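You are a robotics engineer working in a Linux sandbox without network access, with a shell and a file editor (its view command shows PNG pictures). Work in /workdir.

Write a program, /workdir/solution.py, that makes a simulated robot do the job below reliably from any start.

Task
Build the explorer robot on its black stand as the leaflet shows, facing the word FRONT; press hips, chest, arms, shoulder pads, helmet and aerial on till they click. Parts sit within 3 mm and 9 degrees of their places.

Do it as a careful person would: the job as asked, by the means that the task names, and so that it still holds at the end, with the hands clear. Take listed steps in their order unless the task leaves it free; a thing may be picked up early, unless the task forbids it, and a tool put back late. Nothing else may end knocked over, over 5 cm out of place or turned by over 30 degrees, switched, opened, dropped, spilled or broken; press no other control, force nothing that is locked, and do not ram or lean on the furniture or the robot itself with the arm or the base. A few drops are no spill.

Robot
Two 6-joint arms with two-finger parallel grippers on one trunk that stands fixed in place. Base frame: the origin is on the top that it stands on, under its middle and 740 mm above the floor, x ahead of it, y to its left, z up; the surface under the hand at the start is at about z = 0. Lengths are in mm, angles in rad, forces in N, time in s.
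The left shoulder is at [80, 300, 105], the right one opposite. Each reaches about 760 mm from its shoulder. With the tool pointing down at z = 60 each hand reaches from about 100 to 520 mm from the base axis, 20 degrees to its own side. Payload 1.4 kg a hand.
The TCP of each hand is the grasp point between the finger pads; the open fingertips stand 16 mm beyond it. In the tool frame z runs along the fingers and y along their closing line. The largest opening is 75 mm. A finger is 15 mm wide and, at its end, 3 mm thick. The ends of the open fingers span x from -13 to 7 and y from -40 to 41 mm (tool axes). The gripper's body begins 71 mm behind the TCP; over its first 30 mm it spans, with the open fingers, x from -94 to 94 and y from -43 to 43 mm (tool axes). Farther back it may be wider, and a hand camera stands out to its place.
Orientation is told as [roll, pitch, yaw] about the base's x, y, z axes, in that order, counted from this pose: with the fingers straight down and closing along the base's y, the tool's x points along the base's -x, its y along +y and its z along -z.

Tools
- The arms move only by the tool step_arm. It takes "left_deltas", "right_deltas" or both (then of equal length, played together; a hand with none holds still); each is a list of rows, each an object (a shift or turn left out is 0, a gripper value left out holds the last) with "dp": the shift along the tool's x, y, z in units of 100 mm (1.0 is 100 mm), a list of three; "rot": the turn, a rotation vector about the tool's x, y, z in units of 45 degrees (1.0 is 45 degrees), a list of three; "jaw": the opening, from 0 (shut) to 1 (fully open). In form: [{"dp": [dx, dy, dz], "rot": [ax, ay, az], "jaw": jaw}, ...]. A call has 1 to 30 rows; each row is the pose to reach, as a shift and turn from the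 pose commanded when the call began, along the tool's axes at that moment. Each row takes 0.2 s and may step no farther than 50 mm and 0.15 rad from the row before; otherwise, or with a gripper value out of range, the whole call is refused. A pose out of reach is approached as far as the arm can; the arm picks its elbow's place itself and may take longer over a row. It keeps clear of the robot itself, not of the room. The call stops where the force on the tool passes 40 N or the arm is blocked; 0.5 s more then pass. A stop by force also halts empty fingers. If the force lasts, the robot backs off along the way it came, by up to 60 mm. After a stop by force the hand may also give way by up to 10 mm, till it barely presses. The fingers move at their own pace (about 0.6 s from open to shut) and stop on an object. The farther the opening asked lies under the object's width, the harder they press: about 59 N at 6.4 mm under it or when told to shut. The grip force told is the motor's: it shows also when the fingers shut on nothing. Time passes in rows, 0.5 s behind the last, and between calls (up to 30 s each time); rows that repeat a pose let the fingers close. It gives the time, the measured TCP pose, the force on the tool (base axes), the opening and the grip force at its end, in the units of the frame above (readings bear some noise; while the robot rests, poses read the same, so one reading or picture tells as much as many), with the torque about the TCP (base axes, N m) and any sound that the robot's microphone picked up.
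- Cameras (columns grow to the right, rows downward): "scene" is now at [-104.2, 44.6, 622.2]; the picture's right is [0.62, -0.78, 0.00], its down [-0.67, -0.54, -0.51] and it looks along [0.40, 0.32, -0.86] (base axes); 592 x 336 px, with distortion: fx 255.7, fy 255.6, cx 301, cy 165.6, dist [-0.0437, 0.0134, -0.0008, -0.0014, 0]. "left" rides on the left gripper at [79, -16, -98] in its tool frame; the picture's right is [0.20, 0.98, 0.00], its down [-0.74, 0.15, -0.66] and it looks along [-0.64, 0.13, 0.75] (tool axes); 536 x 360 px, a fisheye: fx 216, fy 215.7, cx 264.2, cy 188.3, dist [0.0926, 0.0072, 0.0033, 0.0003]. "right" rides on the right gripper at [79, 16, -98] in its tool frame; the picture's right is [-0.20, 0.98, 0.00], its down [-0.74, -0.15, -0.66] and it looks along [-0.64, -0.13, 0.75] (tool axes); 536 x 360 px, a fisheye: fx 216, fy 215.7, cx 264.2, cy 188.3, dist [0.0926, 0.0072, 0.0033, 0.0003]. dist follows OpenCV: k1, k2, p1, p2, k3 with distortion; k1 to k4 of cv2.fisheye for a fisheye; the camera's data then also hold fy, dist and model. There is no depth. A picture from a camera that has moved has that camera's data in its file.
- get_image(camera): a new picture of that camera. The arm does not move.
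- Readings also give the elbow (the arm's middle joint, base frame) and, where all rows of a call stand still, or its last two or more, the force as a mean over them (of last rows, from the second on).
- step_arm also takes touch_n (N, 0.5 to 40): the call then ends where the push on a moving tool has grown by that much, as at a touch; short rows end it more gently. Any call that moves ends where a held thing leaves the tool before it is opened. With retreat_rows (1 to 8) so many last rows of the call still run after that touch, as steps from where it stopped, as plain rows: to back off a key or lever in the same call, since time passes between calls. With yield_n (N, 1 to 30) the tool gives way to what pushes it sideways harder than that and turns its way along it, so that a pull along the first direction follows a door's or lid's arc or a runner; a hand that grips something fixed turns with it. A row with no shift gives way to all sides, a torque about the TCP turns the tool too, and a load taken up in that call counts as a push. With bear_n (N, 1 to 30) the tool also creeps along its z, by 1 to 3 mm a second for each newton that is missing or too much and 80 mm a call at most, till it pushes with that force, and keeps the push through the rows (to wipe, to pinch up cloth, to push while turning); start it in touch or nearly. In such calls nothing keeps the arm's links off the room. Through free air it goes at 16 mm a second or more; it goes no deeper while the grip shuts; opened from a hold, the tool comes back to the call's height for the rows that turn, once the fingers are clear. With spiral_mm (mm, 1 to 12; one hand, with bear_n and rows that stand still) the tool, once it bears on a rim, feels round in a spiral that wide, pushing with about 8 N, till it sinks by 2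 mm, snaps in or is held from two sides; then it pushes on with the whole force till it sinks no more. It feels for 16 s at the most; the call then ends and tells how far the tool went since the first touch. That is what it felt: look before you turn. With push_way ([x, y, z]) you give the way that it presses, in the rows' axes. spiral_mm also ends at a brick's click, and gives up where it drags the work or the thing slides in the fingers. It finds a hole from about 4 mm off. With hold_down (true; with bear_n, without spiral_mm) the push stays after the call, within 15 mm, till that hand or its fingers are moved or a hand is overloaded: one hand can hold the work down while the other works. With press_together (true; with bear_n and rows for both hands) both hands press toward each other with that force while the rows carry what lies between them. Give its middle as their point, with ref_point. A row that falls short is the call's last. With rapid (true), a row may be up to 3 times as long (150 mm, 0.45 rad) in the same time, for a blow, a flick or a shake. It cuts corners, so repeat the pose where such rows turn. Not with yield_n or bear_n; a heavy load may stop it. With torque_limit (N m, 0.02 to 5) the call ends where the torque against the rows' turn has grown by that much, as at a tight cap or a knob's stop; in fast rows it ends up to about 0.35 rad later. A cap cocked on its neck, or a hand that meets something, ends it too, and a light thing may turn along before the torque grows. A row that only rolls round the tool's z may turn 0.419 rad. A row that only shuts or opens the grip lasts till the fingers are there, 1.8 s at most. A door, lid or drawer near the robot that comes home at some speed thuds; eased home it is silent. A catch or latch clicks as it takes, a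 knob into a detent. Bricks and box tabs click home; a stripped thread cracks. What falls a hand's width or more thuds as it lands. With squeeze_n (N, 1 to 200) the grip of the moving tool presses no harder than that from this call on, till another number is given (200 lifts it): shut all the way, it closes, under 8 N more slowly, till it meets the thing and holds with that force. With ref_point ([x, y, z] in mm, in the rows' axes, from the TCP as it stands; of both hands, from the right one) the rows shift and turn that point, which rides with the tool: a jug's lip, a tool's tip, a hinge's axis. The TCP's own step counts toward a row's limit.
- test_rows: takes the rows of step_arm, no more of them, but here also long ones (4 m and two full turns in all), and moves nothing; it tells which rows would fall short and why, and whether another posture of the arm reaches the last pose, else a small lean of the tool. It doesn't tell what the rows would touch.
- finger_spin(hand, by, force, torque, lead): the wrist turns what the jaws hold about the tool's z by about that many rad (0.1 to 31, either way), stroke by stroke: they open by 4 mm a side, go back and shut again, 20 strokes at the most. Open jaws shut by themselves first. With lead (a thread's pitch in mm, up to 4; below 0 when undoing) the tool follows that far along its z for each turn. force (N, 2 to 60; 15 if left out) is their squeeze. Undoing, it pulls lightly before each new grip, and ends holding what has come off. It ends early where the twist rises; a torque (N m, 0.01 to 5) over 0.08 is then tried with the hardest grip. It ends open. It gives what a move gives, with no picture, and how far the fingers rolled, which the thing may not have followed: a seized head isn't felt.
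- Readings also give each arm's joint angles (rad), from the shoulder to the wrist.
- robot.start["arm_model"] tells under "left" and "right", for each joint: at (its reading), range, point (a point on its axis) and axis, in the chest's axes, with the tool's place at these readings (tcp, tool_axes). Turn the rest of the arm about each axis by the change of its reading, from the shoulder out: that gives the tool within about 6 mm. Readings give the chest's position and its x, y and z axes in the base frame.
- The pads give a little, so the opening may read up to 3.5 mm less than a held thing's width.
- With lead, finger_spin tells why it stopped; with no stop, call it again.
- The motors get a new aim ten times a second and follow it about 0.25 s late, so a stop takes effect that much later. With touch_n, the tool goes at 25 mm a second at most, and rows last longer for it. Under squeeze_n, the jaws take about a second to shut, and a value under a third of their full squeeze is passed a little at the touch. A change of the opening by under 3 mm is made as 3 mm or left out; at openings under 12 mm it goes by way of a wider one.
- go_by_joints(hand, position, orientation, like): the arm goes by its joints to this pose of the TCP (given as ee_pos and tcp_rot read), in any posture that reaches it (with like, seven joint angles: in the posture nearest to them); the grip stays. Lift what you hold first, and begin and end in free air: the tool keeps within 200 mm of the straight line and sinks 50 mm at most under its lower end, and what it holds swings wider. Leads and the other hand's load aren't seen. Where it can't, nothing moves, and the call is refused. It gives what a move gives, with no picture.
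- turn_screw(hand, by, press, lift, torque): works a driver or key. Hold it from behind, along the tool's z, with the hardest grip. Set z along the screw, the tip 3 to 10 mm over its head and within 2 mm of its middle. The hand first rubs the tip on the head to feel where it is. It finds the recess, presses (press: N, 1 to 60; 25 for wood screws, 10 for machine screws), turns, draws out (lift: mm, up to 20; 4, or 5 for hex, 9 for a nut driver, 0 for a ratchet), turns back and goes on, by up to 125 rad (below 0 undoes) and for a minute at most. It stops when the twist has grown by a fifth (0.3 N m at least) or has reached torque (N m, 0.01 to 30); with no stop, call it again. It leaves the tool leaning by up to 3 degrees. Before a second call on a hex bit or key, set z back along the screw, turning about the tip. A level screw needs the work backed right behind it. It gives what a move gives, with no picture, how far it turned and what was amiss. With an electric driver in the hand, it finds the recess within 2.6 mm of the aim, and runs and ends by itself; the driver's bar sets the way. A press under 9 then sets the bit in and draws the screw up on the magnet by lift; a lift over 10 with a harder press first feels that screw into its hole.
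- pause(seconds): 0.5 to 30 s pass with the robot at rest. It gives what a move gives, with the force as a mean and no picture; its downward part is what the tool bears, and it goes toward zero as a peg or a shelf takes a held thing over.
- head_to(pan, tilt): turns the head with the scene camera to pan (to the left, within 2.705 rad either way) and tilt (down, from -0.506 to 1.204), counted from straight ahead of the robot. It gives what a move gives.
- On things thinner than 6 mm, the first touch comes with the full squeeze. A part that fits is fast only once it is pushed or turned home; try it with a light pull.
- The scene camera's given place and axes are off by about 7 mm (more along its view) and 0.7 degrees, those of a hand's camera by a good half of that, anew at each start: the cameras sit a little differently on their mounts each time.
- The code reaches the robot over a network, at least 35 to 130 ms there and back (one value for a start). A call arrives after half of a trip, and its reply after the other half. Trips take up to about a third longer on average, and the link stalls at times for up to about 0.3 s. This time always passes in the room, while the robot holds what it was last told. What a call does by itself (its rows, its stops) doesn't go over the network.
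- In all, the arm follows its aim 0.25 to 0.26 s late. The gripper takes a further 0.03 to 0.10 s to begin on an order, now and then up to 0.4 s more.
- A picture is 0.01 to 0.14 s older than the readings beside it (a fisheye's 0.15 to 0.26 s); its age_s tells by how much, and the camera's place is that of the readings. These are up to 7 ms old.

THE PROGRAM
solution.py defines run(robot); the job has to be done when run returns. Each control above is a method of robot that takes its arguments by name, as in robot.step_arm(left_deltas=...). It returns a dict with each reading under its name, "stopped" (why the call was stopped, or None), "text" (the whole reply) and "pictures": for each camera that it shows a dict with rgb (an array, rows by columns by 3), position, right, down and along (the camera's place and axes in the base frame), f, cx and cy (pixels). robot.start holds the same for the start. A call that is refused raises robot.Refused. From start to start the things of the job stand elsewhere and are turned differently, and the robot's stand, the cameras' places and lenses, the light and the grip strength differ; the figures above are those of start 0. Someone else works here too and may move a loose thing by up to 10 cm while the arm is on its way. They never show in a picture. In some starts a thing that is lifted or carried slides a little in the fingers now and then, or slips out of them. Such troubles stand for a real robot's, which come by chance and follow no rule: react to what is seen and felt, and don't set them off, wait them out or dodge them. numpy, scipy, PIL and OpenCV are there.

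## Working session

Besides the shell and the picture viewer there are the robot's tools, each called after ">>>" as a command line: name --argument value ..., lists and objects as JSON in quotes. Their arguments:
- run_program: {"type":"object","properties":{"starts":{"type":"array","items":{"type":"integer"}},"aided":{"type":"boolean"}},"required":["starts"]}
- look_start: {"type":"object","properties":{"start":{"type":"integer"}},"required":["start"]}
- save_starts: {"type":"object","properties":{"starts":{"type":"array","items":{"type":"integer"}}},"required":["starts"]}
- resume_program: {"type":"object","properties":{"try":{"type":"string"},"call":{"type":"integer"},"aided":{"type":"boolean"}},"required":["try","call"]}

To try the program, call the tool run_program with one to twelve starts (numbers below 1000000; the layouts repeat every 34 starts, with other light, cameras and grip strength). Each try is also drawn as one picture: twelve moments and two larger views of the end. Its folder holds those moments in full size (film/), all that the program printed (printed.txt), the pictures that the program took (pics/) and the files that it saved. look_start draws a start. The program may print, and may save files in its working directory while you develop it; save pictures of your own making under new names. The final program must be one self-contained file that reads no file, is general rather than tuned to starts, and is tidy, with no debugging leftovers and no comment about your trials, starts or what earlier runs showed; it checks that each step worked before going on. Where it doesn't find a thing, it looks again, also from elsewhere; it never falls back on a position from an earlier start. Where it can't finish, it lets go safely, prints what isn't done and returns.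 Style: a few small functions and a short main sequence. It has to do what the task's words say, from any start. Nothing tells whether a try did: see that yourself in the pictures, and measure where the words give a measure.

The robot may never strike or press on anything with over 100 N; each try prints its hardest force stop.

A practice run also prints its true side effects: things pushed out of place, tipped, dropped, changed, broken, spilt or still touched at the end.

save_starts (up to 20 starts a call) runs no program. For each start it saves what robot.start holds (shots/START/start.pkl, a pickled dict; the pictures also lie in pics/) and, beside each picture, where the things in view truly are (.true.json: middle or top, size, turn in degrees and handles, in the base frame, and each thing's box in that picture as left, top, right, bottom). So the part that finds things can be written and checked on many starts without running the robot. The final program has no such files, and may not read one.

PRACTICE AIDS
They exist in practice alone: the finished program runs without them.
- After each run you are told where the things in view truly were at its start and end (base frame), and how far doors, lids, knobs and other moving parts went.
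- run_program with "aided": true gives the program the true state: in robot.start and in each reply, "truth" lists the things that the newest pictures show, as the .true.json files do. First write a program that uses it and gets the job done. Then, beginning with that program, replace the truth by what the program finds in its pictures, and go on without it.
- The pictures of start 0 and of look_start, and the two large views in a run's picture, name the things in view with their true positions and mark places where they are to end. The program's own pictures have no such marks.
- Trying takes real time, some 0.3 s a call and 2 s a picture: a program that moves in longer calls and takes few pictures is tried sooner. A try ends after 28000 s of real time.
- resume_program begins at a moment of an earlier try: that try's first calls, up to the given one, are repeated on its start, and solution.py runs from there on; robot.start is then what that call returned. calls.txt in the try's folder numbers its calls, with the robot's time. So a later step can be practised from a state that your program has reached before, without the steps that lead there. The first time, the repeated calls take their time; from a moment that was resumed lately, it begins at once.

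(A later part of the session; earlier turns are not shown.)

```bash
cd /workdir; cat planner.py
```

```text
from bench import *

HOUSING = np.vstack([WRIST.dots[::3], WRIST.points, gripper(20).points[-8:]])
Plan = namedtuple("Plan", "cost first last width opening before ending goal rest")

def cheapest_chain(costs, tilts):
    """Costs are by pose (the start, the end, then any places on the table) and grasp. Gives the cost of the best way
    from start to end, and its pairs of pose and grasp. If there are places, it leads over one to three of them.

    Places come in groups of tilts: a thing that is let go at any of them drops back into the first."""
    to_go, layers, ways = costs[1], [], []
    for _ in range(3 if len(costs) > 2 else 1):
        if len(costs) > 2:
            leaving = np.repeat(costs[2::tilts] + to_go, tilts, 0)
            arriving = costs[2:] + leaving.min(1)[:, None] + 10 + 4 * (np.arange(len(leaving)) % tilts > 0)[:, None]
            layers.insert(0, (arriving.argmin(0), leaving.argmin(1)))
            to_go = arriving.min(0)
        k = (costs[0] + to_go).argmin()
        total, way = costs[0, k] + to_go[k], [(0, k)]
        for place_of, grasp_from in layers:
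            n = place_of[k]
            way += [(n + 2, k), (n - n % tilts + 2, grasp_from[n])]
            k = grasp_from[n]
        ways.append((total, way + [(1, k)]))
    return min(ways)

def pinch_quality(poses, skin, halves):
    """For tool poses: how unsure a pinch is, and the middle and width of the skin that it catches within half its opening.

    It is sure where the fingers touch the part well inside their edges, right opposite each other, and nowhere while open."""
    (tip, back, front, *_), R = FINGER[0], np.float32(poses[:, :3, :3].transpose(2, 0, 1))
    x, y, z = R @ np.float32(skin.T) - (R * np.float32(poses[:, :3, 3])).sum(-1, keepdims=True)
    depth = np.minimum(np.minimum(tip - z, front - x), (x - back + .95 * (tip - z)) / 1.38)
    caught = (depth > 0) & (z > -25) & (np.abs(y) < halves[:, None])
    low, high = np.where(caught, y, OPEN).min(1), np.where(caught, y, -OPEN).max(1)
    sides = [caught & (np.abs(y - end[:, None]) < 1.8) for end in (low, high)]
    shallow = sum(np.maximum(0, 8 - (depth * side).max(1)) for side in sides)
    skew = np.hypot(*[np.subtract(*[(v * side).sum(1) / (side.sum(1) + .01) for side in sides]) for v in (x, z)]) / (np.abs(high - low) + 5)
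    outside = np.maximum(y - high[:, None], low[:, None] - y)
    grazed = (np.minimum(depth + 3, 16 + .2 * (tip - z) - outside) * (outside > 7)).max(1).clip(0, 6)
    sound = (caught.sum(1) > 10) & (np.maximum(high, -low) < halves - 2)
    return np.where(sound, 1.3 * shallow + 8 * skew + 1.5 * grazed, 30), (low + high) / 2, high - low

def pinch_poses(skin, azimuth, radius, dice, count=100000):
    """Tool poses, turned every way that keeps the hand off the table, whose fingertips reach just past a point of a part's skin."""
    slant, steepest = np.interp(radius, (500, 750), (100, 40)), np.interp(radius, (500, 750), (20, -45))
    poses, angles = np.tile(np.eye(4), (count, 1, 1)), dice.uniform((azimuth - slant, -78, -115), (azimuth + slant, steepest, 115), (count, 3))
    poses[:, :3, :3] = Rot.from_euler("ZYZ", angles, degrees=True).as_matrix() @ DOWN
    poses[:, :3, 3] = dice.choice(skin, count) - poses[:, :3, :3] @ (FINGERTIP - 7 * Z)
    return poses[(poses[:, 2, :3] @ HOUSING[::4].T).min(1) + poses[:, 2, 3] > 2]

def within_reach(arm, poses):
    """The tool poses, drawn back as far as the arm's reach asks."""
    back = np.zeros_like(poses)
    back[:, :2, 3] = -unit(poses[:, :2, 2])
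    for step in (24, 12, 6, 3, 1.5, .75, .4):
        beyond = margin(ik(inv(arm.cal.trunk()) @ (poses + (step - .4) * back)) - arm.cal.x[:6]) < .065
        poses = poses + beyond[:, None, None] * step * back
    return poses

class Planner(Bench):
    """Chooses grasps, and places on the table where a part can be gripped anew."""
    known_pinches = {}

    def access(self, thing, at, G, width):
        """How the open hand gets at a thing that stands at a pose: cost, opening and the pose that it comes from."""
        others, T = self.obstacles(thing), at @ G
        q = self.arm.joints(T)
        for extra, need, cost in ((26, 5, 0), (16, 3, 1), (10, 1.5, 4)):
            opening = min(width + extra, OPEN)
            if margin(q) > .04 and clearance(self.arm, q, opening, others, floor=need + 1.5, far=need + .1) > need:
                before = way_out(self.arm, T, opening, others + [(thing.shape, at)], 1.4)
                if before is not None:
                    return cost, opening, before

    def release(self, thing, seat, G, width):
        """How far above its seat a part held thus has to be let go: cost and height."""
        others = self.obstacles(thing)
        free = lambda h: min(clearance(self.arm, self.arm.joints(seat.at(h) @ G), w, others, far=6) for w in (width, width + 8))
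        poses = [seat.at() @ G, seat.at(seat.entry + 10) @ G, seat.at(seat.entry + 10) @ seat.kind.lean @ G]
        if comfort(self.arm, np.array(poses)).max() == np.inf or free(seat.entry) < 2:
            return None
        for height in range(0, 1 if seat.click else min(53, int(seat.entry) - 6), 4):
            gap = free(height)
            if gap > (4 if height > 8 else 1.5) and way_out(self.arm, seat.at(height) @ G, width + 8, others, 1.4) is not None:
                return height / 15 + (6 - gap) + (20 - self.headroom(seat, G)) / 3, height

    def headroom(self, seat, G):
        """How high the arm can hover over a peg or hole with a part held thus."""
        return next((h for h in (20, 15) if margin(self.arm.joints(seat.at(seat.entry + h) @ seat.kind.lean @ G)) > .05), 10)

    def choose(self, thing, end, finish, limit, places=(), tilts=1):
        """The first move of the best way that brings a thing to the pose end, where finish(G, width) has to agree to the grasp."""
        holds, spins, poses = grasps(thing.kind), thing.kind.spins, [thing.pose, end, *places]
        plain = np.array([g.G for g in holds])
        costs = np.array([[comfort(self.arm, T @ S @ plain) for S in spins] for T in poses], np.float32)
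        costs += [g.drawback / 2 for g in holds]
        costs[1] *= 2 if places else 1
        least, found = costs.min(1), {}
        while len(found) < 4000:
            total, way = cheapest_chain(least, tilts)
            way = [(n, costs[n, :, k].argmin(), k) for n, k in way]
            unchecked = [link for link in way[-1:] + way if link not in found]
            if total > limit:
                return None
            if not unchecked:
                (_, i, k), (n, j, _) = way[:2]
                return Plan(total, spins[i] @ plain[k], spins[j] @ plain[k], holds[k].width, *found[way[0]][1:], found[way[1]][1],
                            poses[n], poses[way[2][0] if places else n])
            n, i, k = link = unchecked[0]
            G, width = spins[i] @ plain[k], holds[k].width
            found[link] = holds[k].fits and (finish(G, width) if n == 1 else self.access(thing, poses[n], G, width))
            costs[link if holds[k].fits else (..., k)] += found[link][0] - (1 if places else .2) if found[link] else np.inf
            least[:, k] = costs[:, :, k].min(1)

    def plan_mount(self, thing, seat, limit=50):
        """A flag that cannot well be mounted the right way round is mounted as nearly so as can be."""
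        plans = (self.choose(thing, way.at(way.entry), partial(self.release, thing, way), bound)
                 for bound in ((14, limit) if seat.kind is FLAG else (limit,)) for way in seat.turned(15) if self.nears(thing, way))
        return next(filter(None, plans), None)

    def nears(self, thing, seat):
        """Whether a flag that is in its fist would face better in this seat than it does now."""
        return not seat.yaw or seat.height_of(thing) is None or abs(seat.yaw) + .1 < abs(difference(thing.pose, self.seat().at())[5])

    def plan_move(self, thing, goal):
        return self.choose(thing, goal, lambda G, width: self.access(thing, goal, G, width), 50)

    def plan_regrasp(self, thing, limit=120):
        """The move to a place on the table from which the thing will be easier to mount."""
        later, places = self.imagined(self.turn_of(thing), thing), self.places(thing)
        tasks = [(thing, seat.at(seat.entry), partial(later.release, thing, seat), limit) for seat in later.seat().turned(45) if places]
        plan = next(filter(None, (self.choose(*task, places) for task in tasks)), None)
        if plan or thing.upright or not places:
            return plan
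        across = [unit(np.cross(Z, T[:3, 3] - BASE)) for T in places]
        return self.choose(*tasks[0], [U for T, axis in zip(places, across) for U in (T, thing.kind.tilted(T, axis), thing.kind.tilted(T, -axis))], 3)

    def spots(self, thing):
        """A few free places in front of the arm, the roomiest and handiest first."""
        trunk, found, spots = self.arm.cal.trunk(), [], []
        for radius, azimuth in itertools.product(range(170, 460, 35), range(-45, 44, 8)):
            p = apply(trunk, about_base(azimuth, radius, 0, 0)[:3, 3]) * [1, 1, 0]
            column = p + [[0, 0, z] for z in (5, 30, 60, 120, 160)]
            room = min(shape.gap(T, column).min() for shape, T in self.obstacles(thing)) - thing.shape.radius
            if room > 8:
                found.append((min(room, 90) / 15 - abs(radius - 270) / 60 - abs(azimuth) / 20, tuple(p)))
        for _, spot in sorted(found, reverse=True):
            if all(np.linalg.norm(np.subtract(spot, other)) > 60 for other in spots):
                spots.append(spot)
        return spots[:4]

    def places(self, thing):
        """Poses in which the thing could be set down; one that stands is kept standing."""
        kind, spots = thing.kind, self.spots(thing)
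        rests = [T for T, lean in kind.rests if (lean > .15 if T[2, 2] > .99 else lean > .11 and not thing.upright)][:2 if kind is FLAG else 8]
        return [pose(rz(yaw), spot) @ pose(p=-apply(T, kind.shape.middle) * [1, 1, 0]) @ T for spot in spots for T in rests
                for yaw in np.radians(np.arange(0, 360 / (kind.turns if T[2, 2] > .99 else 1), 20))]

    def imagined(self, steps, thing, alone=False):
        """The bench as it will be when so many steps are done; if alone, without loose parts but this thing."""
        twin = copy.copy(self)
        twin.things, twin.built = list(self.things), list(self.built)
        while len(twin.built) < steps:
            part = Thing(twin.seat().kind, twin.seat().at())
            used = [t for t in twin.loose() if t.kind is part.kind and t is not thing][:1]
            twin.things = [t for t in twin.things if t not in used] + [part]
            twin.built.append(part)
        twin.things = [t for t in twin.things if not alone or t is thing or t not in twin.loose()]
        return twin

    def turn_of(self, thing):
        return next(k for k in range(len(self.built), len(STEPS)) if STEPS[k][0] is thing.kind)

    def radius(self, thing):
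        return self.bearing(thing.middle)[1]

    def way_to(self, thing, limit=14):
        """A grasp that lifts the thing, or else a pinch that draws it nearer or out of a tight spot."""
        grasp = self.choose(thing, thing.pose, lambda G, width: (0, 0), limit)
        return grasp or (self.radius(thing) > 450 or limit > 14) and self.pinch(thing, limit)

    def rate_pinches(self, thing, poses, halves):
        """Centres pinches on what they catch. Gives their poses, widths and costs; a good one also works if it comes high, low or short."""
        arm, skin, azimuth = self.arm, apply(thing.pose, thing.kind.skin), self.bearing(thing.middle)[0]
        poses = within_reach(arm, poses)
        poses[:, :3, 3] += pinch_quality(poses, skin, halves)[1][:, None] * poses[:, :3, 1]
        poses = within_reach(arm, poses)
        quality, middle, widths = pinch_quality(poses, skin, halves)
        worst = np.max([pinch_quality(poses, skin + error, halves)[0] for error in (3 * Z, -3 * Z, rz(np.radians(azimuth)) @ X * 3)], 0)
        q, tilts = ik(inv(arm.cal.trunk()) @ poses) - arm.cal.x[:6], np.abs(poses[:, 2, 1])
        housing = np.swapaxes(poses[:, :3, :3] @ HOUSING.T + poses[:, :3, 3:], 1, 2)
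        room = np.min([housing[..., 2] + 2] + [t.shape.gap(t.pose, housing) for t in self.all(LEAFLET)], (0, 2))
        finger = poses[:, 2] @ [*FINGERTIP, 1] - (widths / 2 + 12) * tilts
        costs = (quality + worst) / 2 + (2 + widths / 10) * tilts + 3 * np.abs(q[:, 4] - np.pi / 2) + 10 * np.maximum(0, .65 - q[:, 2])
        costs += np.maximum(0, 12 - room) / 5 + np.maximum(0, 6 - room) + np.maximum(0, 9 - finger) / 2
        return poses, widths, np.where((np.abs(middle) < 2.5) & (finger > 4) & (widths < OPEN - 20) & (margin(q) > .06) & (quality < 30), costs, np.inf)

    def pinches(self, thing):
        """Cost, tool pose and width of many pinches of a thing; each is bettered by small random changes."""
        dice = np.random.default_rng(0)
        poses = pinch_poses(apply(thing.pose, thing.kind.skin), *self.bearing(thing.middle), dice)
        poses = poses[margin(ik(inv(self.arm.cal.trunk()) @ poses) - self.arm.cal.x[:6]) > 0][:2000]
        halves = dice.choice([12, 18, OPEN / 2], len(poses))
        poses, widths, costs = self.rate_pinches(thing, poses, halves)
        for count, spread in zip(np.geomspace(600, 150, 30).astype(int), np.linspace(1, .2, 30)):
            poses, widths, costs, halves = (values[np.argsort(costs)[:count]] for values in (poses, widths, costs, halves))
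            changes = dice.normal(0, spread, (len(poses), 6)) * [3, 3, 3, .07, .07, .07]
            tried = self.rate_pinches(thing, np.reshape([moved(T, d, apply(T, FINGERTIP)) for T, d in zip(poses, changes)], (-1, 4, 4)), halves)
            better = tried[2] < costs
            poses[better], widths[better], costs[better] = (values[better] for values in tried)
        return list(zip(costs, poses, widths))

    def pinch(self, thing, limit):
        """The best free pinch; the plan's last pose is where the tool draws the thing to."""
        arm, far, key = self.arm, self.radius(thing) > 450, b"".join(t.pose.tobytes() for t in [thing, *self.all(LEAFLET)])
        if key not in self.known_pinches:
            self.known_pinches[key] = self.pinches(thing)
        free = lambda q, opening, others, need: margin(q) > .05 and clearance(arm, q, opening, others, far=need + .1, floor=need - 2) > need
        options = [(cost + arm.dislike(T[None])[0] / 2, T, width) for cost, T, width in self.known_pinches[key] if cost < limit]
        for cost, T, width in sorted(options, key=lambda option: option[0]):
            if free(arm.joints(T), width + 20, self.obstacles(), 2):
                back = unit((T[:3, 0] * T[2, 2] ** 4 - T[:3, 2] + (BASE - thing.middle) / 600 * far) * [1, 1, 0])
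                way = between(T, pose(p=(140 if far else 85) * back) @ T, 14.1)
                way = list(itertools.takewhile(lambda U: free(arm.joints(lifted(U, 5)), width + 20, self.obstacles(thing), 4), way))
                before = way_out(arm, T, width + 20, self.obstacles(), 2)
                if before is not None and len(way) > 4:
                    return Plan(cost, inv(thing.pose) @ T, inv(thing.pose) @ way[-2], width, width + 20, before, None, None, None)

    def blocker(self, thing):
        """The nearest loose part that keeps the hand from a thing."""
        plan = self.imagined(len(self.built), thing, True).way_to(thing, 25)
        poses = [thing.pose @ plan.first, thing.pose @ plan.last, plan.before] if plan else []
        blockers = [t for t in self.loose() if t is not thing
                    and any(clearance(self.arm, self.arm.joints(T), plan.opening, [(t.shape, t.pose)], floor=20) < 6 for T in poses)]
        return min(blockers, key=self.radius, default=None)

    def plan_nudge(self, thing):
        """If only the leaflet keeps the hand from a thing: the tool poses that slide its end back by 4 cm, and where it then stands."""
        arm, alone = self.arm, self.imagined(len(self.built), thing, True)
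        for leaflet in self.all(LEAFLET):
            if leaflet.shape.gap(leaflet.pose, thing.middle) > 150 or alone.way_to(thing):
                return None
            side = np.sign(apply(inv(leaflet.pose), thing.middle)[0])
            goal = spun(leaflet.pose, side * .14, apply(leaflet.pose, -side * 90 * X))
            alone.things[alone.things.index(leaflet)] = Thing(LEAFLET, goal)
            for x, z, slant, lean in itertools.product((190, 160, 130), (25, 50, 80), (-15, -30, 0), (40, 25, 10)) if alone.way_to(thing) else ():
                spot = np.array([side * x, .53 * z - 96, z])
                R = tool(self.bearing(apply(goal, spot))[0] + slant, lean)
                before = lambda board, gap: pose(R, apply(board, spot - gap * Y) - R @ FINGERTIP)
                if all(margin(q := arm.joints(before(board, 20))) > .1 and clearance(arm, q, 1, self.obstacles(leaflet) + [(leaflet.shape, board)]) > 6
                       for board in (leaflet.pose, goal)):
                    return before(leaflet.pose, 20), before(goal, 0), goal
```

```bash
cd /workdir; cat job.py
```

```text
from planner import *

class Handler(Planner):
    """Picking parts up, putting them down, and bringing them within easy reach."""
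    nudged = False

    def measure(self, thing, span=6):
        """Fits a thing that stands about where it is thought to, or has tipped over there, in a new picture; tells if it is there."""
        pic, was = self.look(), thing.pose
        others = self.near(thing, [pic])
        views = [View(pic, others)]
        quality = settle_any_way(thing, views, others, span)
        if quality < .16 and self.on_table(thing):
            twin, better = match([thing.kind], thing.middle, views, others, 12, True)
            note("  other rest", quality, better, twin and twin.pose[2, :3])
            if better > max(1.6 * quality, .12):
                thing.pose, quality = twin.pose, better
        note("  seen", thing.kind.name, quality, difference(thing.pose, was) * [1, 1, 1, 57, 57, 57])
        if thing.kind in (FLAG, LANTERN) and thing.upright:
            self.fit_rod(thing, pic, others)
        if thing.kind.round:
            thing.pose = thing.pose @ pose(rz(rotvec(inv(thing.pose) @ was)[2]))
        thing.pose = thing.pose if quality > .025 else was
        return quality > .025

    def fit_rod(self, thing, pic, others):
        """A rod that stands has its foot in a hole of the rack or in a fist; the picture then tells how it leans."""
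        holes = [self.seat().at()[:3, 3]]
        for rack in self.all(RACK):
            holes += list(apply(refine(rack.shape, rack.pose, [pic], np.diag([.3, .3, 1e4, 1e7, 1e7, 1e3]))[0], RACK_HOLES))
        for hole in holes:
            if np.linalg.norm(hole - thing.pose[:3, 3]) < 9:
                T = search(thing.shape, pose(thing.pose[:3, :3], hole), [pic], np.eye(6)[3:5], (.08, .08), others, hole)
                T, share, _ = refine(thing.shape, T, [pic], np.diag([5, 5, 20, 300, 300, 3]), others)
                note("  rod", share, difference(T, thing.pose) * [1, 1, 1, 57, 57, 57], T[:3, 3] - hole, T[:3, 2])
                thing.pose = T

    def approach(self, thing, planner):
        """Brings the open hand before a thing and measures it from there, till the plan holds for where it truly is."""
        for _ in range(3):
            plan, was = planner(), thing.pose
            if not plan:
                raise Trouble(f"there is no way to grip the {thing.kind.name}")
            note("  plan", plan.cost, "w", plan.width, "lean", np.degrees(np.arctan2(-plan.before[2, 0], -plan.before[2, 2])))
            self.doing = [was @ plan.first]
            self.travel(plan.before, plan.opening)
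            if not self.measure(thing) or self.stale:
                raise Trouble(f"the {thing.kind.name} or a part near it is not where it was")
            if np.abs(difference(thing.pose, was) / [5, 5, 5, .15, .15, .15]).max() < 1:
                return plan
        raise Trouble(f"the {thing.kind.name} cannot be measured")

    def grip(self, thing, planner):
        arm, plan = self.arm, self.approach(thing, planner)
        self.doing = [thing.pose @ plan.first, plan.goal @ plan.last]
        arm.reach(self.doing[0])
        if thing.kind is FLAG:
            arm.jaw(plan.width - 7, 5)
        arm.jaw(plan.width - 7)
        if not arm.holds() or abs(arm.width + 1 - plan.width) > 3.5:
            raise Trouble(f"the grip on the {thing.kind.name} is wrong")
        pic = self.look()
        was, y = thing.pose, unit(pic.tool[:3, 1] * [1, 1, 0])
        info, ahead = thing.freedom.copy(), np.cross(y, Z)
        info[:3, :3] += 8 * np.outer(ahead, ahead)
        thing.pose = pose(p=y * ((pic.tool - was @ plan.first)[:3, 3] @ y)) @ was
        others = self.near(thing, [pic])
        if thing.kind is FLAG:
            face(thing, [View(pic, others)], 48)
        thing.pose, share, _ = refine(thing.shape, thing.pose, [pic], info, others)
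        self.held, self.in_hand = thing, inv(pic.tool) @ thing.pose @ plan.first @ inv(plan.last)
        note("  gripped", arm.width - plan.width, "share", share, "in hand", difference(self.in_hand, inv(plan.last)) * [1, 1, 1, 57, 57, 57])
        return plan

    def lift(self):
        self.arm.rise(45 if self.held.pose[2, 3] > 2 and self.held.upright else 25)

    def fit_held(self, pic, free=True):
        """Measures anew where the held part lies in the hand; while it hangs free, it may have slid down or swung between the fingers."""
        shape, T = self.held.shape, pic.tool @ self.in_hand
        self.held.pose, others, hinge = T, self.near(self.held, [pic]), pic.tool[:3, 1]
        grip, ray = inv(self.in_hand)[:3, 3], unit(pic.tool[:3, 3] - pic.pose[:3, 3])
        firm = np.diag([1, 1, 1, 1e5, 1e5, 1e5])
        firm[:3, :3] += (1.5 if free else 200) * np.outer(ray, ray)
        loose = firm.copy()
        loose[:3, :3] += 200 * np.outer(ray, ray)
        loose[3:, 3:] -= (1e5 - 50) * np.outer(hinge, hinge)
        U, share, count = refine(shape, T, [pic], firm, others, grip)
        if free:
            V = search(shape, T, [pic], np.array([np.r_[np.cross(ray, hinge), 0 * Z], np.r_[0 * Z, hinge]]), (10, .25), others, pic.tool[:3, 3], 12)
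            V, better, edges = refine(shape, V, [pic], loose, others, grip)
            if better > 1.45 * share and edges > 50:
                note("  SLID", share, better, count, edges, difference(V, T) * [1, 1, 1, 57, 57, 57])
                U, share = V, better
        self.held.pose, self.in_hand = U, inv(pic.tool) @ U
        pic.blockers = pic.blockers + [(shape, U)]
        if share < .08 and count > 50 and free:
            raise Trouble(f"the {self.held.kind.name} has shifted in the hand")
        note("  H", share, count)

    def let_go(self, T, opening):
        arm, thing = self.arm, self.held
        thing.pose, self.held = T, None
        arm.send([arm.aim] * 2, opening)
        self.draw_back(thing)

    def draw_back(self, *touched):
        arm = self.arm
        for need in (1.4, 0, -2):
            out = way_out(arm, arm.tool(), arm.width, self.obstacles(*touched * (need < 1)), need)
            if out is not None:
                return arm.slide(out)
        arm.follow(np.linspace(arm.q, way_clear(arm, self.obstacles()), 6)[1:])

    def put_down(self, goal, opening, rest):
        self.arm.slide(lifted(goal, -1.5) @ inv(self.in_hand), 4)
        self.let_go(rest, opening)

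    def move(self, thing, goal, rest):
        plan = self.grip(thing, lambda: self.plan_move(thing, goal))
        self.lift()
        self.travel(lifted(goal, 18) @ inv(self.in_hand))
        self.fit_held(self.look())
        self.put_down(goal, plan.ending, rest)
        if not self.measure(thing):
            raise Trouble(f"the {thing.kind.name} does not stand where it was put")

    def set_aside(self):
        """Puts the held part down wherever that is easiest."""
        thing, G = self.held, inv(self.in_hand)
        places = self.places(thing) or self.places(Thing(thing.kind, pose(rx(1))))
        places = np.reshape([T @ S for T in places for S in thing.kind.spins], (-1, 4, 4))
        costs = comfort(self.arm, places @ G)
        places = [places[k] for k in np.argsort(costs)[:60] if costs[k] < np.inf]
        for spot, lean in itertools.product(self.spots(thing), (30, 45, 15, 60)):
            T = pose(tool(self.bearing(np.array(spot))[0], lean), spot) @ self.in_hand
            places.append(lifted(T, -apply(T, thing.shape.points)[:, 2].min()))
        for place in places:
            access = self.access(thing, place, G, self.arm.width)
            if access and self.way(lifted(place, 18) @ G):
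                self.travel(lifted(place, 18) @ G)
                return self.put_down(place, access[1], place)
        raise Trouble(f"there is no place for the {thing.kind.name}")

    def inspect(self, thing):
        """Finds a thing anew from near by; gives it as it now is."""
        kind, was = thing.kind, set(self.things) - {thing}
        self.take_stock(self.look_at(thing.middle), True, [thing])
        found = [t for t in self.all(kind) if t not in was]
        if not found:
            raise Trouble(f"the {kind.name} is not where it was")
        return found[0]

    def drag(self, thing):
        """Draws a thing nearer by a pinch, and finds it again."""
        arm, thing = self.arm, self.inspect(thing)
        plan = self.pinch(thing, 25)
        if not plan:
            raise Trouble(f"the {thing.kind.name} is out of reach")
        first, last = self.doing = thing.pose @ plan.first, thing.pose @ plan.last
        self.travel(plan.before, plan.opening)
        self.look()
        if self.stale:
            raise Trouble(f"the {thing.kind.name} or a part near it is not where it was")
        arm.creep(first)
        note("  crept", apply(arm.tool(), FINGERTIP) - apply(first, FINGERTIP))
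        arm.jaw(0, 5)
        note("  pinch", thing.kind.name, plan.cost, "tilt", first[2, 1], "tip z", apply(first, FINGERTIP)[2], plan.width, arm.width, "by", np.linalg.norm((last - first)[:3, 3]),
             "miss", apply(arm.tool(), FINGERTIP) - apply(first, FINGERTIP))
        if arm.width > 1.5:
            with suppress(Trouble):
                arm.jaw(0, 15)
                arm.follow([arm.q - [0, .015, 0, 0, 0, 0]])
                arm.slide(lifted(last, 10))
                arm.slide(last)
            note("  carried", arm.width, arm.reply["left_gripper_force"], apply(arm.tool(), FINGERTIP) - apply(last, FINGERTIP))
            thing.pose = arm.tool() @ inv(plan.first)
        else:
            arm.shunned.append(first)
        arm.jaw(plan.opening)
        self.draw_back(thing)
        self.inspect(thing)

    def hidden(self, T, place):
        """The share of a place and its surroundings that the fingers or things hide from the camera of the tool at T."""
        eye = (T @ LENS)[:3, 3]
        rays = place + np.vstack([0 * Z, 18 * np.eye(3), -18 * np.eye(3)]) - eye
        nearest = np.min([shape.cast(U, eye, unit(rays))[0] for shape, U in [(gripper(OPEN), T), *self.obstacles()[:-1]]], 0)
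        return np.mean(nearest < np.linalg.norm(place - eye) - 35)

    def look_at(self, place):
        """Two pictures of a place, from the left and from the right."""
        arm, (azimuth, radius), pics = self.arm, self.bearing(place), []
        for side in (-1, 1):
            poses = [arm.cal.trunk() @ about_base(azimuth + side * shift, max(min(radius, 660) - back, 130), place[2] + up, lean)
                     for shift, back, up, lean in self.dice.uniform((4, 0, 20, 0), (14, 130, 170, 45), (400, 4))]
            poses = [T for T in poses if margin(arm.joints(T)) > .1 and unit(apply(inv(T @ LENS), place))[2] > .85]
            free = (T for T in sorted(poses, key=lambda T: self.hidden(T, place) + np.linalg.norm((T @ LENS)[:3, 3] - place) / 1000)
                    if clearance(arm, arm.joints(T), OPEN, self.obstacles(), far=26) > 25)
            for T in itertools.islice(free, 4):
                if self.way(T, OPEN):
                    self.travel(T, OPEN)
                    pics.append(self.look())
                    break
        return pics

    def nudge(self, start, end, goal):
        """Slides the leaflet's end back with the shut fingers. It is done only once, so that the leaflet stays near its place."""
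        self.travel(start, 0)
        self.look()
        self.nudged, self.all(LEAFLET)[0].pose = True, goal
        self.arm.slide(end, 5)
        self.arm.slide(start)
        self.survey([], LEAFLET)

    def fetch(self, thing, limit=120, depth=0):
        """One move that helps to get a thing to a handy place: its own, or that of a thing in the way. Tells if there was one."""
        plan = self.way_to(thing)
        push = not (plan or self.nudged) and self.plan_nudge(thing)
        if push:
            self.nudge(*push)
            return True
        blocker = None if plan or depth > 2 else self.blocker(thing)
        if blocker and self.fetch(blocker, depth=depth + 1):
            return True
        plan = plan or self.way_to(thing, 25)
        if plan and plan.goal is not None:
            plan = self.plan_regrasp(thing, limit) or not thing.upright and limit > 100 and self.pinch(thing, 25)
        if plan and plan.goal is None:
            self.drag(thing)
        elif plan:
            self.move(thing, plan.goal, plan.rest)
        return bool(plan)

    def look_ahead(self):
        """Once the legs are on, fetches the far parts before the growing figure stands in the arm's way."""
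        step = len(self.built)
        for kind, *_ in STEPS[step + 1:] if step > 5 else ():
            for _ in range(8):
                far = [t for t in self.loose() if t.kind is kind and self.radius(t) > 470 and (
                    self.turn_of(t) > 9 and (step > 8 or self.way_to(t, 10)) or not self.imagined(step + 1, t, True).way_to(t, 10))]
                if not (far and self.fetch(far[0])):
                    break

# Where a part is set down to find its peg or hole, try by try: ahead of and beside the measured place.
LANDINGS = [(0, 0), (0, 0), (2.5, 0), (0, -1.3), (0, 1.3), (-3, 0), (5, 0), (3, -1.4), (3, 1.4), (0, -2.7), (0, 2.7), (-3, -1.4), (-3, 1.4), (-6, 0)]

class Job(Handler):
    """Mounting the parts, step by step."""
    mended = given_up = 0  # pops that have been seen to, and clicks that would not come

    def level(self, seat):
        """Where the held part's mouth is, from its place on the figure."""
        return apply(inv(seat.at()) @ self.arm.tool() @ self.in_hand, seat.kind.mouth) - seat.kind.mouth

    def sight(self, seat, free=True):
        """Measures the held part and the part that takes it in one picture; where little of that shows, the whole figure."""
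        pic, parts, place = self.look(), [seat.support], seat.support.pose
        self.fit_held(pic, free)
        T, share, count = locate(seat.support.shape, place, pic, seat.at()[:3, 3], self.near(seat.support, [pic]))
        if share < .12 or count < (40 if share > .28 else 80):
            note("  WHOLE", share, count, difference(T, place)[[0, 1, 2, 5]] * [1, 1, 1, 57])
            parts = self.all(STAND) + self.built
            figure = Shape(*[(paint, apply(inv(place) @ t.pose, np.array(points))) for t in parts for paint, points in t.shape.solids])
            T, share, count = locate(figure, place, pic, seat.at()[:3, 3])
        if share < .08:
            raise Trouble("the figure is not where it was")
        for part in parts:
            part.pose = moved(part.pose, difference(T, place) @ LEVEL.T @ LEVEL, place[:3, 3])
        self.arm.fix = lifted(self.arm.fix, place[2, 3] - T[2, 3])
        note("  S", share, count, difference(T, place)[[0, 1, 2, 5]] * [1, 1, 1, 57], "at", self.level(seat) - [0, 0, seat.entry],
             "rot", rotvec(inv(seat.at()) @ self.arm.tool() @ self.in_hand) * 57)

    def engage(self, seat, ahead, aside):
        """Sets the held part down just short of its place and slides it outward till it drops in. Tells if it did."""
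        arm, kind, entry, out = self.arm, seat.kind, seat.entry, self.arm.outward()
        side, sunk = np.cross(Z, out), lambda: entry - self.level(seat)[2]
        start = lambda: pose(p=(ahead - 3) * out + aside * side) @ seat.at(entry) @ kind.lean
        arm.slide(lifted(start(), 6) @ inv(self.in_hand), 5)
        self.sight(seat)
        point = apply(self.in_hand, kind.mouth)
        landing = apply(start(), kind.mouth) - apply(arm.tool(), point)
        arm.steer(point, landing + np.vstack([np.linspace(3 * Z, -5 * Z, 5), np.linspace(0 * out, 7.5 * out, 13) - 6.5 * Z]))
        first = self.level(seat) - [0, 0, entry]
        arm.steer(point, np.outer(np.sin(np.arange(1, 9) * np.pi / 3), 2 * side) - np.linspace(3 * Z, min(9, entry + 1 - sunk()) * Z, 8))
        note("  engaged", first, self.level(seat) - [0, 0, entry], np.array(arm.reply["left_wrist_force"]))
        if sunk() > 4:
            self.sight(seat, False)
        return sunk() > 4

    def thread(self, seat):
        """Carries the held part to its peg or hole and gets it started there."""
        self.lift()
        G = inv(self.in_hand)
        self.travel(seat.at(seat.entry + self.headroom(seat, G)) @ seat.kind.lean @ G)
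        self.sight(seat)
        for ahead, aside in LANDINGS:
            if self.engage(seat, ahead, aside):
                return
            self.arm.rise(seat.entry + 8 - self.level(seat)[2], 4)
        raise Trouble(f"the {seat.kind.name} does not find its place")

    def unclicked(self, steps):
        """How many joints of so many steps are not heard to be home."""
        return max(0, sum(step[-1] for step in STEPS[:steps]) - self.arm.snaps + self.arm.pops)

    def press(self, point, steps):
        """Presses down on a point of the tool, harder and harder, till the joints of so many steps have clicked or one pops.

        A push on a shoulder aims between the legs, also while it eases, so as not to lever the hips off."""
        arm, stand, pops = self.arm, self.all(STAND)[0].pose, self.arm.pops
        aside = apply(inv(stand) @ arm.tool(), point)[0]
        base, way = arm.aim.copy(), .1 * arm.outward() - .4 * np.sign(aside) * (abs(aside) > 20) * stand[:3, 0] - Z
        for force in (12, 19, 24, 28, 32, 37, 42, 45):
            arm.push(base, point, force * way)
            if not self.unclicked(steps) or arm.pops > pops:
                break
        note("  press", force, np.array(arm.reply["left_wrist_force"]), arm.snaps, arm.pops)
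        arm.push(base, point, .3 * force * way)
        arm.send([base] * 2)

    def poke(self, thing):
        """Presses a pad home with the fingertips, or an arm with one on either side of its peg; a gripped arm would lever the hips off."""
        arm, corner, gap = self.arm, np.array([FINGER[0][2], 0, FINGER[0][0]]), 0 if thing.kind is PAD else 10
        top = thing.pose @ pose(p=thing.shape.high * Z)
        poses = np.array([top @ pose(tool(heading, lean)) @ pose(p=-corner) for heading in (0, 90, 180, 270) for lean in range(12, 49, 4)])
        costs = comfort(arm, poses) + comfort(arm, lifted(poses, 25)) + 8 * np.abs(poses[:, :3, 1] @ top[:3, 0])
        costs += [np.inf if clearance(arm, arm.joints(lifted(T, 15)), gap + 6, self.obstacles()) < 1 else 0 for T in poses]
        if costs.min() == np.inf:
            raise Trouble(f"there is no way to press the {thing.kind.name}")
        T = poses[costs.argmin()]
        self.travel(lifted(T, 27), gap + 6)
        self.look()
        arm.slide(lifted(T, 5), 5)
        short = lambda: top[:3, 3] - apply(arm.tool(), corner)
        arm.steer(corner, np.linspace(0, short() + 4 * Z, 4)[1:])
        note("  poke", costs.min(), T[2, 2], apply(inv(top) @ arm.tool(), corner))
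        arm.jaw(gap)
        arm.steer(corner, np.linspace(0, short() - Z, 4)[1:])
        note("  poke", apply(inv(top) @ arm.tool(), corner))
        if np.linalg.norm(short()) > 5:
            raise Trouble(f"the fingertips miss the {thing.kind.name}")
        self.press(corner, len(self.built))
        arm.slide(lifted(T, 27))

    def reseat(self, thing):
        """Lifts a part of the figure a little, so that a joint that has popped can catch again, and presses it down."""
        arm, place = self.arm, thing.pose
        try:
            plan = self.grip(thing, lambda: self.choose(thing, thing.pose, lambda G, width: np.hypot(*G[:2, 3]) < 13 and (0, 0), 50))
        finally:
            thing.pose = place
        T = arm.tool()
        for height in (6, 1):
            arm.slide(lifted(T, height), 2)
        self.press(apply(self.in_hand, thing.kind.mouth), len(self.built))
        self.let_go(place, plan.width + 8)

    def secure(self):
        """Sees to the clicks that are still due: after a pop it reseats the trunk, else it presses the last part again."""
        pressed = [thing for thing, step in zip(self.built, STEPS) if step[-1]]
        for attempt in range(5):
            if self.unclicked(len(self.built)) <= self.given_up:
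                break
            pops = self.arm.pops
            if pops > self.mended:
                self.reseat([thing for thing in pressed if thing.kind in (HIPS, CHEST, HELMET)][-1])
                self.mended = pops
            elif pressed[-1].kind in (LEFT_ARM, RIGHT_ARM) or pressed[-1].kind is PAD and attempt % 2 == 0:
                self.poke(pressed[-1])
            else:
                self.reseat(pressed[-1])
        self.given_up, self.mended = self.unclicked(len(self.built)), self.arm.pops

    def mount(self, thing, seat):
        arm, started = self.arm, seat.height_of(thing) is not None
        plan = self.grip(thing, lambda: self.plan_mount(thing, seat))
        if thing.kind is FLAG:
            ways = ((way, self.release(thing, way, inv(self.in_hand), plan.width)) for way in seat.turned(6))
            seat, plan = next(((way, plan._replace(ending=release[1])) for way, release in ways if release), (seat, plan))
            note("  turn", np.degrees(seat.yaw), plan.ending)
        if not started:
            self.thread(seat)
        top = min(self.level(seat)[2], seat.entry - 7)
        for height in np.linspace(top, plan.ending, int(abs(top - plan.ending) / 40) + 2)[1:]:
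            arm.slide(pose(p=-.8 * arm.outward()) @ seat.at(height) @ inv(self.in_hand), 6)
            note("  down", self.level(seat), np.array(arm.reply["left_wrist_force"]), "rot", rotvec(inv(seat.at()) @ self.arm.tool() @ self.in_hand) * 57)
        if seat.click and thing.kind not in (LEFT_ARM, RIGHT_ARM):
            self.press(apply(self.in_hand, thing.kind.mouth), len(self.built) + 1)
        self.let_go(seat.at(), plan.width + 8)
        self.check(thing, seat)

    def check(self, thing, seat):
        """Looks whether a part sits in its place; if so, the step is done."""
        pic = self.look()
        others = self.near(thing, [pic])
        T = search(thing.shape, seat.at(), [pic], np.eye(6)[[2]], [12], others, steps=12)
        T, share, _ = refine(thing.shape, T, [pic], np.diag([3, 3, .1, 1e4, 1e4, 30]), others)
        off = difference(T, seat.at())
        note("  mounted", share, off * [1, 1, 1, 57, 57, 57])
        low = off[2] < 2.5 + 2 * (seat.click + self.unclicked(len(self.built)))
        thing.pose = seat.at(0 if low else off[2]) @ pose(rz(off[5] * (not thing.kind.round)))
        if share < .08 or not low:
            raise Trouble(f"the {thing.kind.name} is not home")
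        if thing.kind is not FLAG or self.faces_right(thing, pic):
            self.built.append(thing)

    def faces_right(self, flag, pic):
        """Measures from three sides which way the flag's cloth points."""
        pics = [pic] + self.look_at(apply(flag.pose, CLOTH.middle * Z))
        others = self.near(flag, pics)
        face(flag, [View(pic, others) for pic in pics], 180)
        flag.pose = refine(flag.shape, flag.pose, pics, np.diag([3, 3, 3, 1e4, 1e4, 30]), others)[0]
        note("  faces", len(pics), np.degrees(difference(flag.pose, self.all(STAND)[0].pose)[5]))
        return abs(difference(flag.pose, self.all(STAND)[0].pose)[5]) < np.radians(5.5)

    def build(self):
        """Mounts the next part, fetching it first if it cannot be mounted from where it is."""
        self.look_ahead()
        for limit in (12, 16, 16, 20, 30, 30, 30, 30):
            seat = self.seat()
            parts = [t for t in self.loose() if t.kind is seat.kind]
            started = [t for t in parts if seat.height_of(t) is not None]
            options = [(self.plan_mount(t, seat, 30), t) for t in started or parts]
            if not options:
                raise Trouble(f"no {seat.kind.name} is to be seen")
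            plan, thing = min(options, key=lambda o: o[0].cost if o[0] else 99 - o[1].upright)
            if plan and (started or plan.cost < limit or not self.fetch(thing, 2 * plan.cost)):
                self.mount(thing, seat)
            if thing in self.built:
                return
            if not plan and (started or not self.fetch(thing)):
                break
        raise Trouble(f"the {seat.kind.name} cannot be brought to its place")

    def free_hand(self):
        """Puts down what the hand holds, and takes the hand away from things."""
        arm, thing = self.arm, self.held
        if thing in self.built:
            return self.let_go(thing.pose, arm.width + 9)
        if thing and arm.holds():
            thing.pose = arm.tool() @ self.in_hand
            if self.seat().height_of(thing) is None:
                if clearance(arm, arm.q, arm.width, self.obstacles(), (thing.shape, self.in_hand), 16) < 15:
                    arm.rise(20)
                return self.set_aside()
            return self.let_go(thing.pose, arm.width + 9)
        if thing:
            self.things.remove(thing)
            self.held = None
        if clearance(arm, arm.q, arm.width, self.obstacles(), far=16) < 15:
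            arm.jaw(max(arm.opening, arm.width + 12))
            self.draw_back(*self.loose())

    def recover(self, doubt):
        """Frees the hand and looks at everything again, the place of the next part too; in doubt, that part is sought anew."""
        self.free_hand()
        if not self.all(STAND):
            self.survey([])
        if not self.all(STAND):
            raise Trouble("the stand is not to be seen")
        seat = self.seat()
        self.survey(self.look_at(apply(seat.at(seat.entry / 2), seat.kind.shape.middle)), doubt and seat.kind)
        for thing in self.all(seat.kind):
            if thing not in self.built and thing.kind is not FLAG and (seat.height_of(thing) or 9) < 2.5:
                thing.pose = seat.at()
                return self.built.append(thing)

    def complete(self, step):
        """Does one step of the leaflet, trying again after any trouble. Tells whether it is done."""
        self.arm.shunned = []
        for attempt in range(10):
            try:
                self.doing = []
                if attempt or self.stale or self.missing():
                    self.recover(attempt % 3 == 2)
                if len(self.built) == step:
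                    self.build()
                self.secure()
                return True
            except Exception as trouble:
                print(f"step {step + 1}: {trouble}")
                note(*[] if isinstance(trouble, Trouble) else [__import__("traceback").format_exc()])
                self.arm.shunned += self.doing
        return len(self.built) > step

    def leave(self):
        """Lets go, takes the hand well clear, and tells what is not done."""
        room = lambda T: clearance(self.arm, self.arm.joints(T), OPEN, self.obstacles(), far=70)
        for T in sorted((self.arm.cal.trunk() @ about_base(*place) for place in SURVEY), key=room, reverse=True)[:4]:
            with suppress(Trouble):
                self.free_hand()
                self.travel(T, OPEN)
                break
        undone = [step[0].name for step in STEPS[len(self.built):]]
        if undone:
            print("not mounted:", ", ".join(undone))
        elif self.unclicked(len(STEPS)):
            print("not done: a joint has not been heard to click home")
        else:
            print("the explorer robot is built")

def run(robot):
    job = Job(robot)
    job.first_survey()
    for step in range(len(STEPS)):
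        if not job.complete(step):
            break
    job.leave()
```

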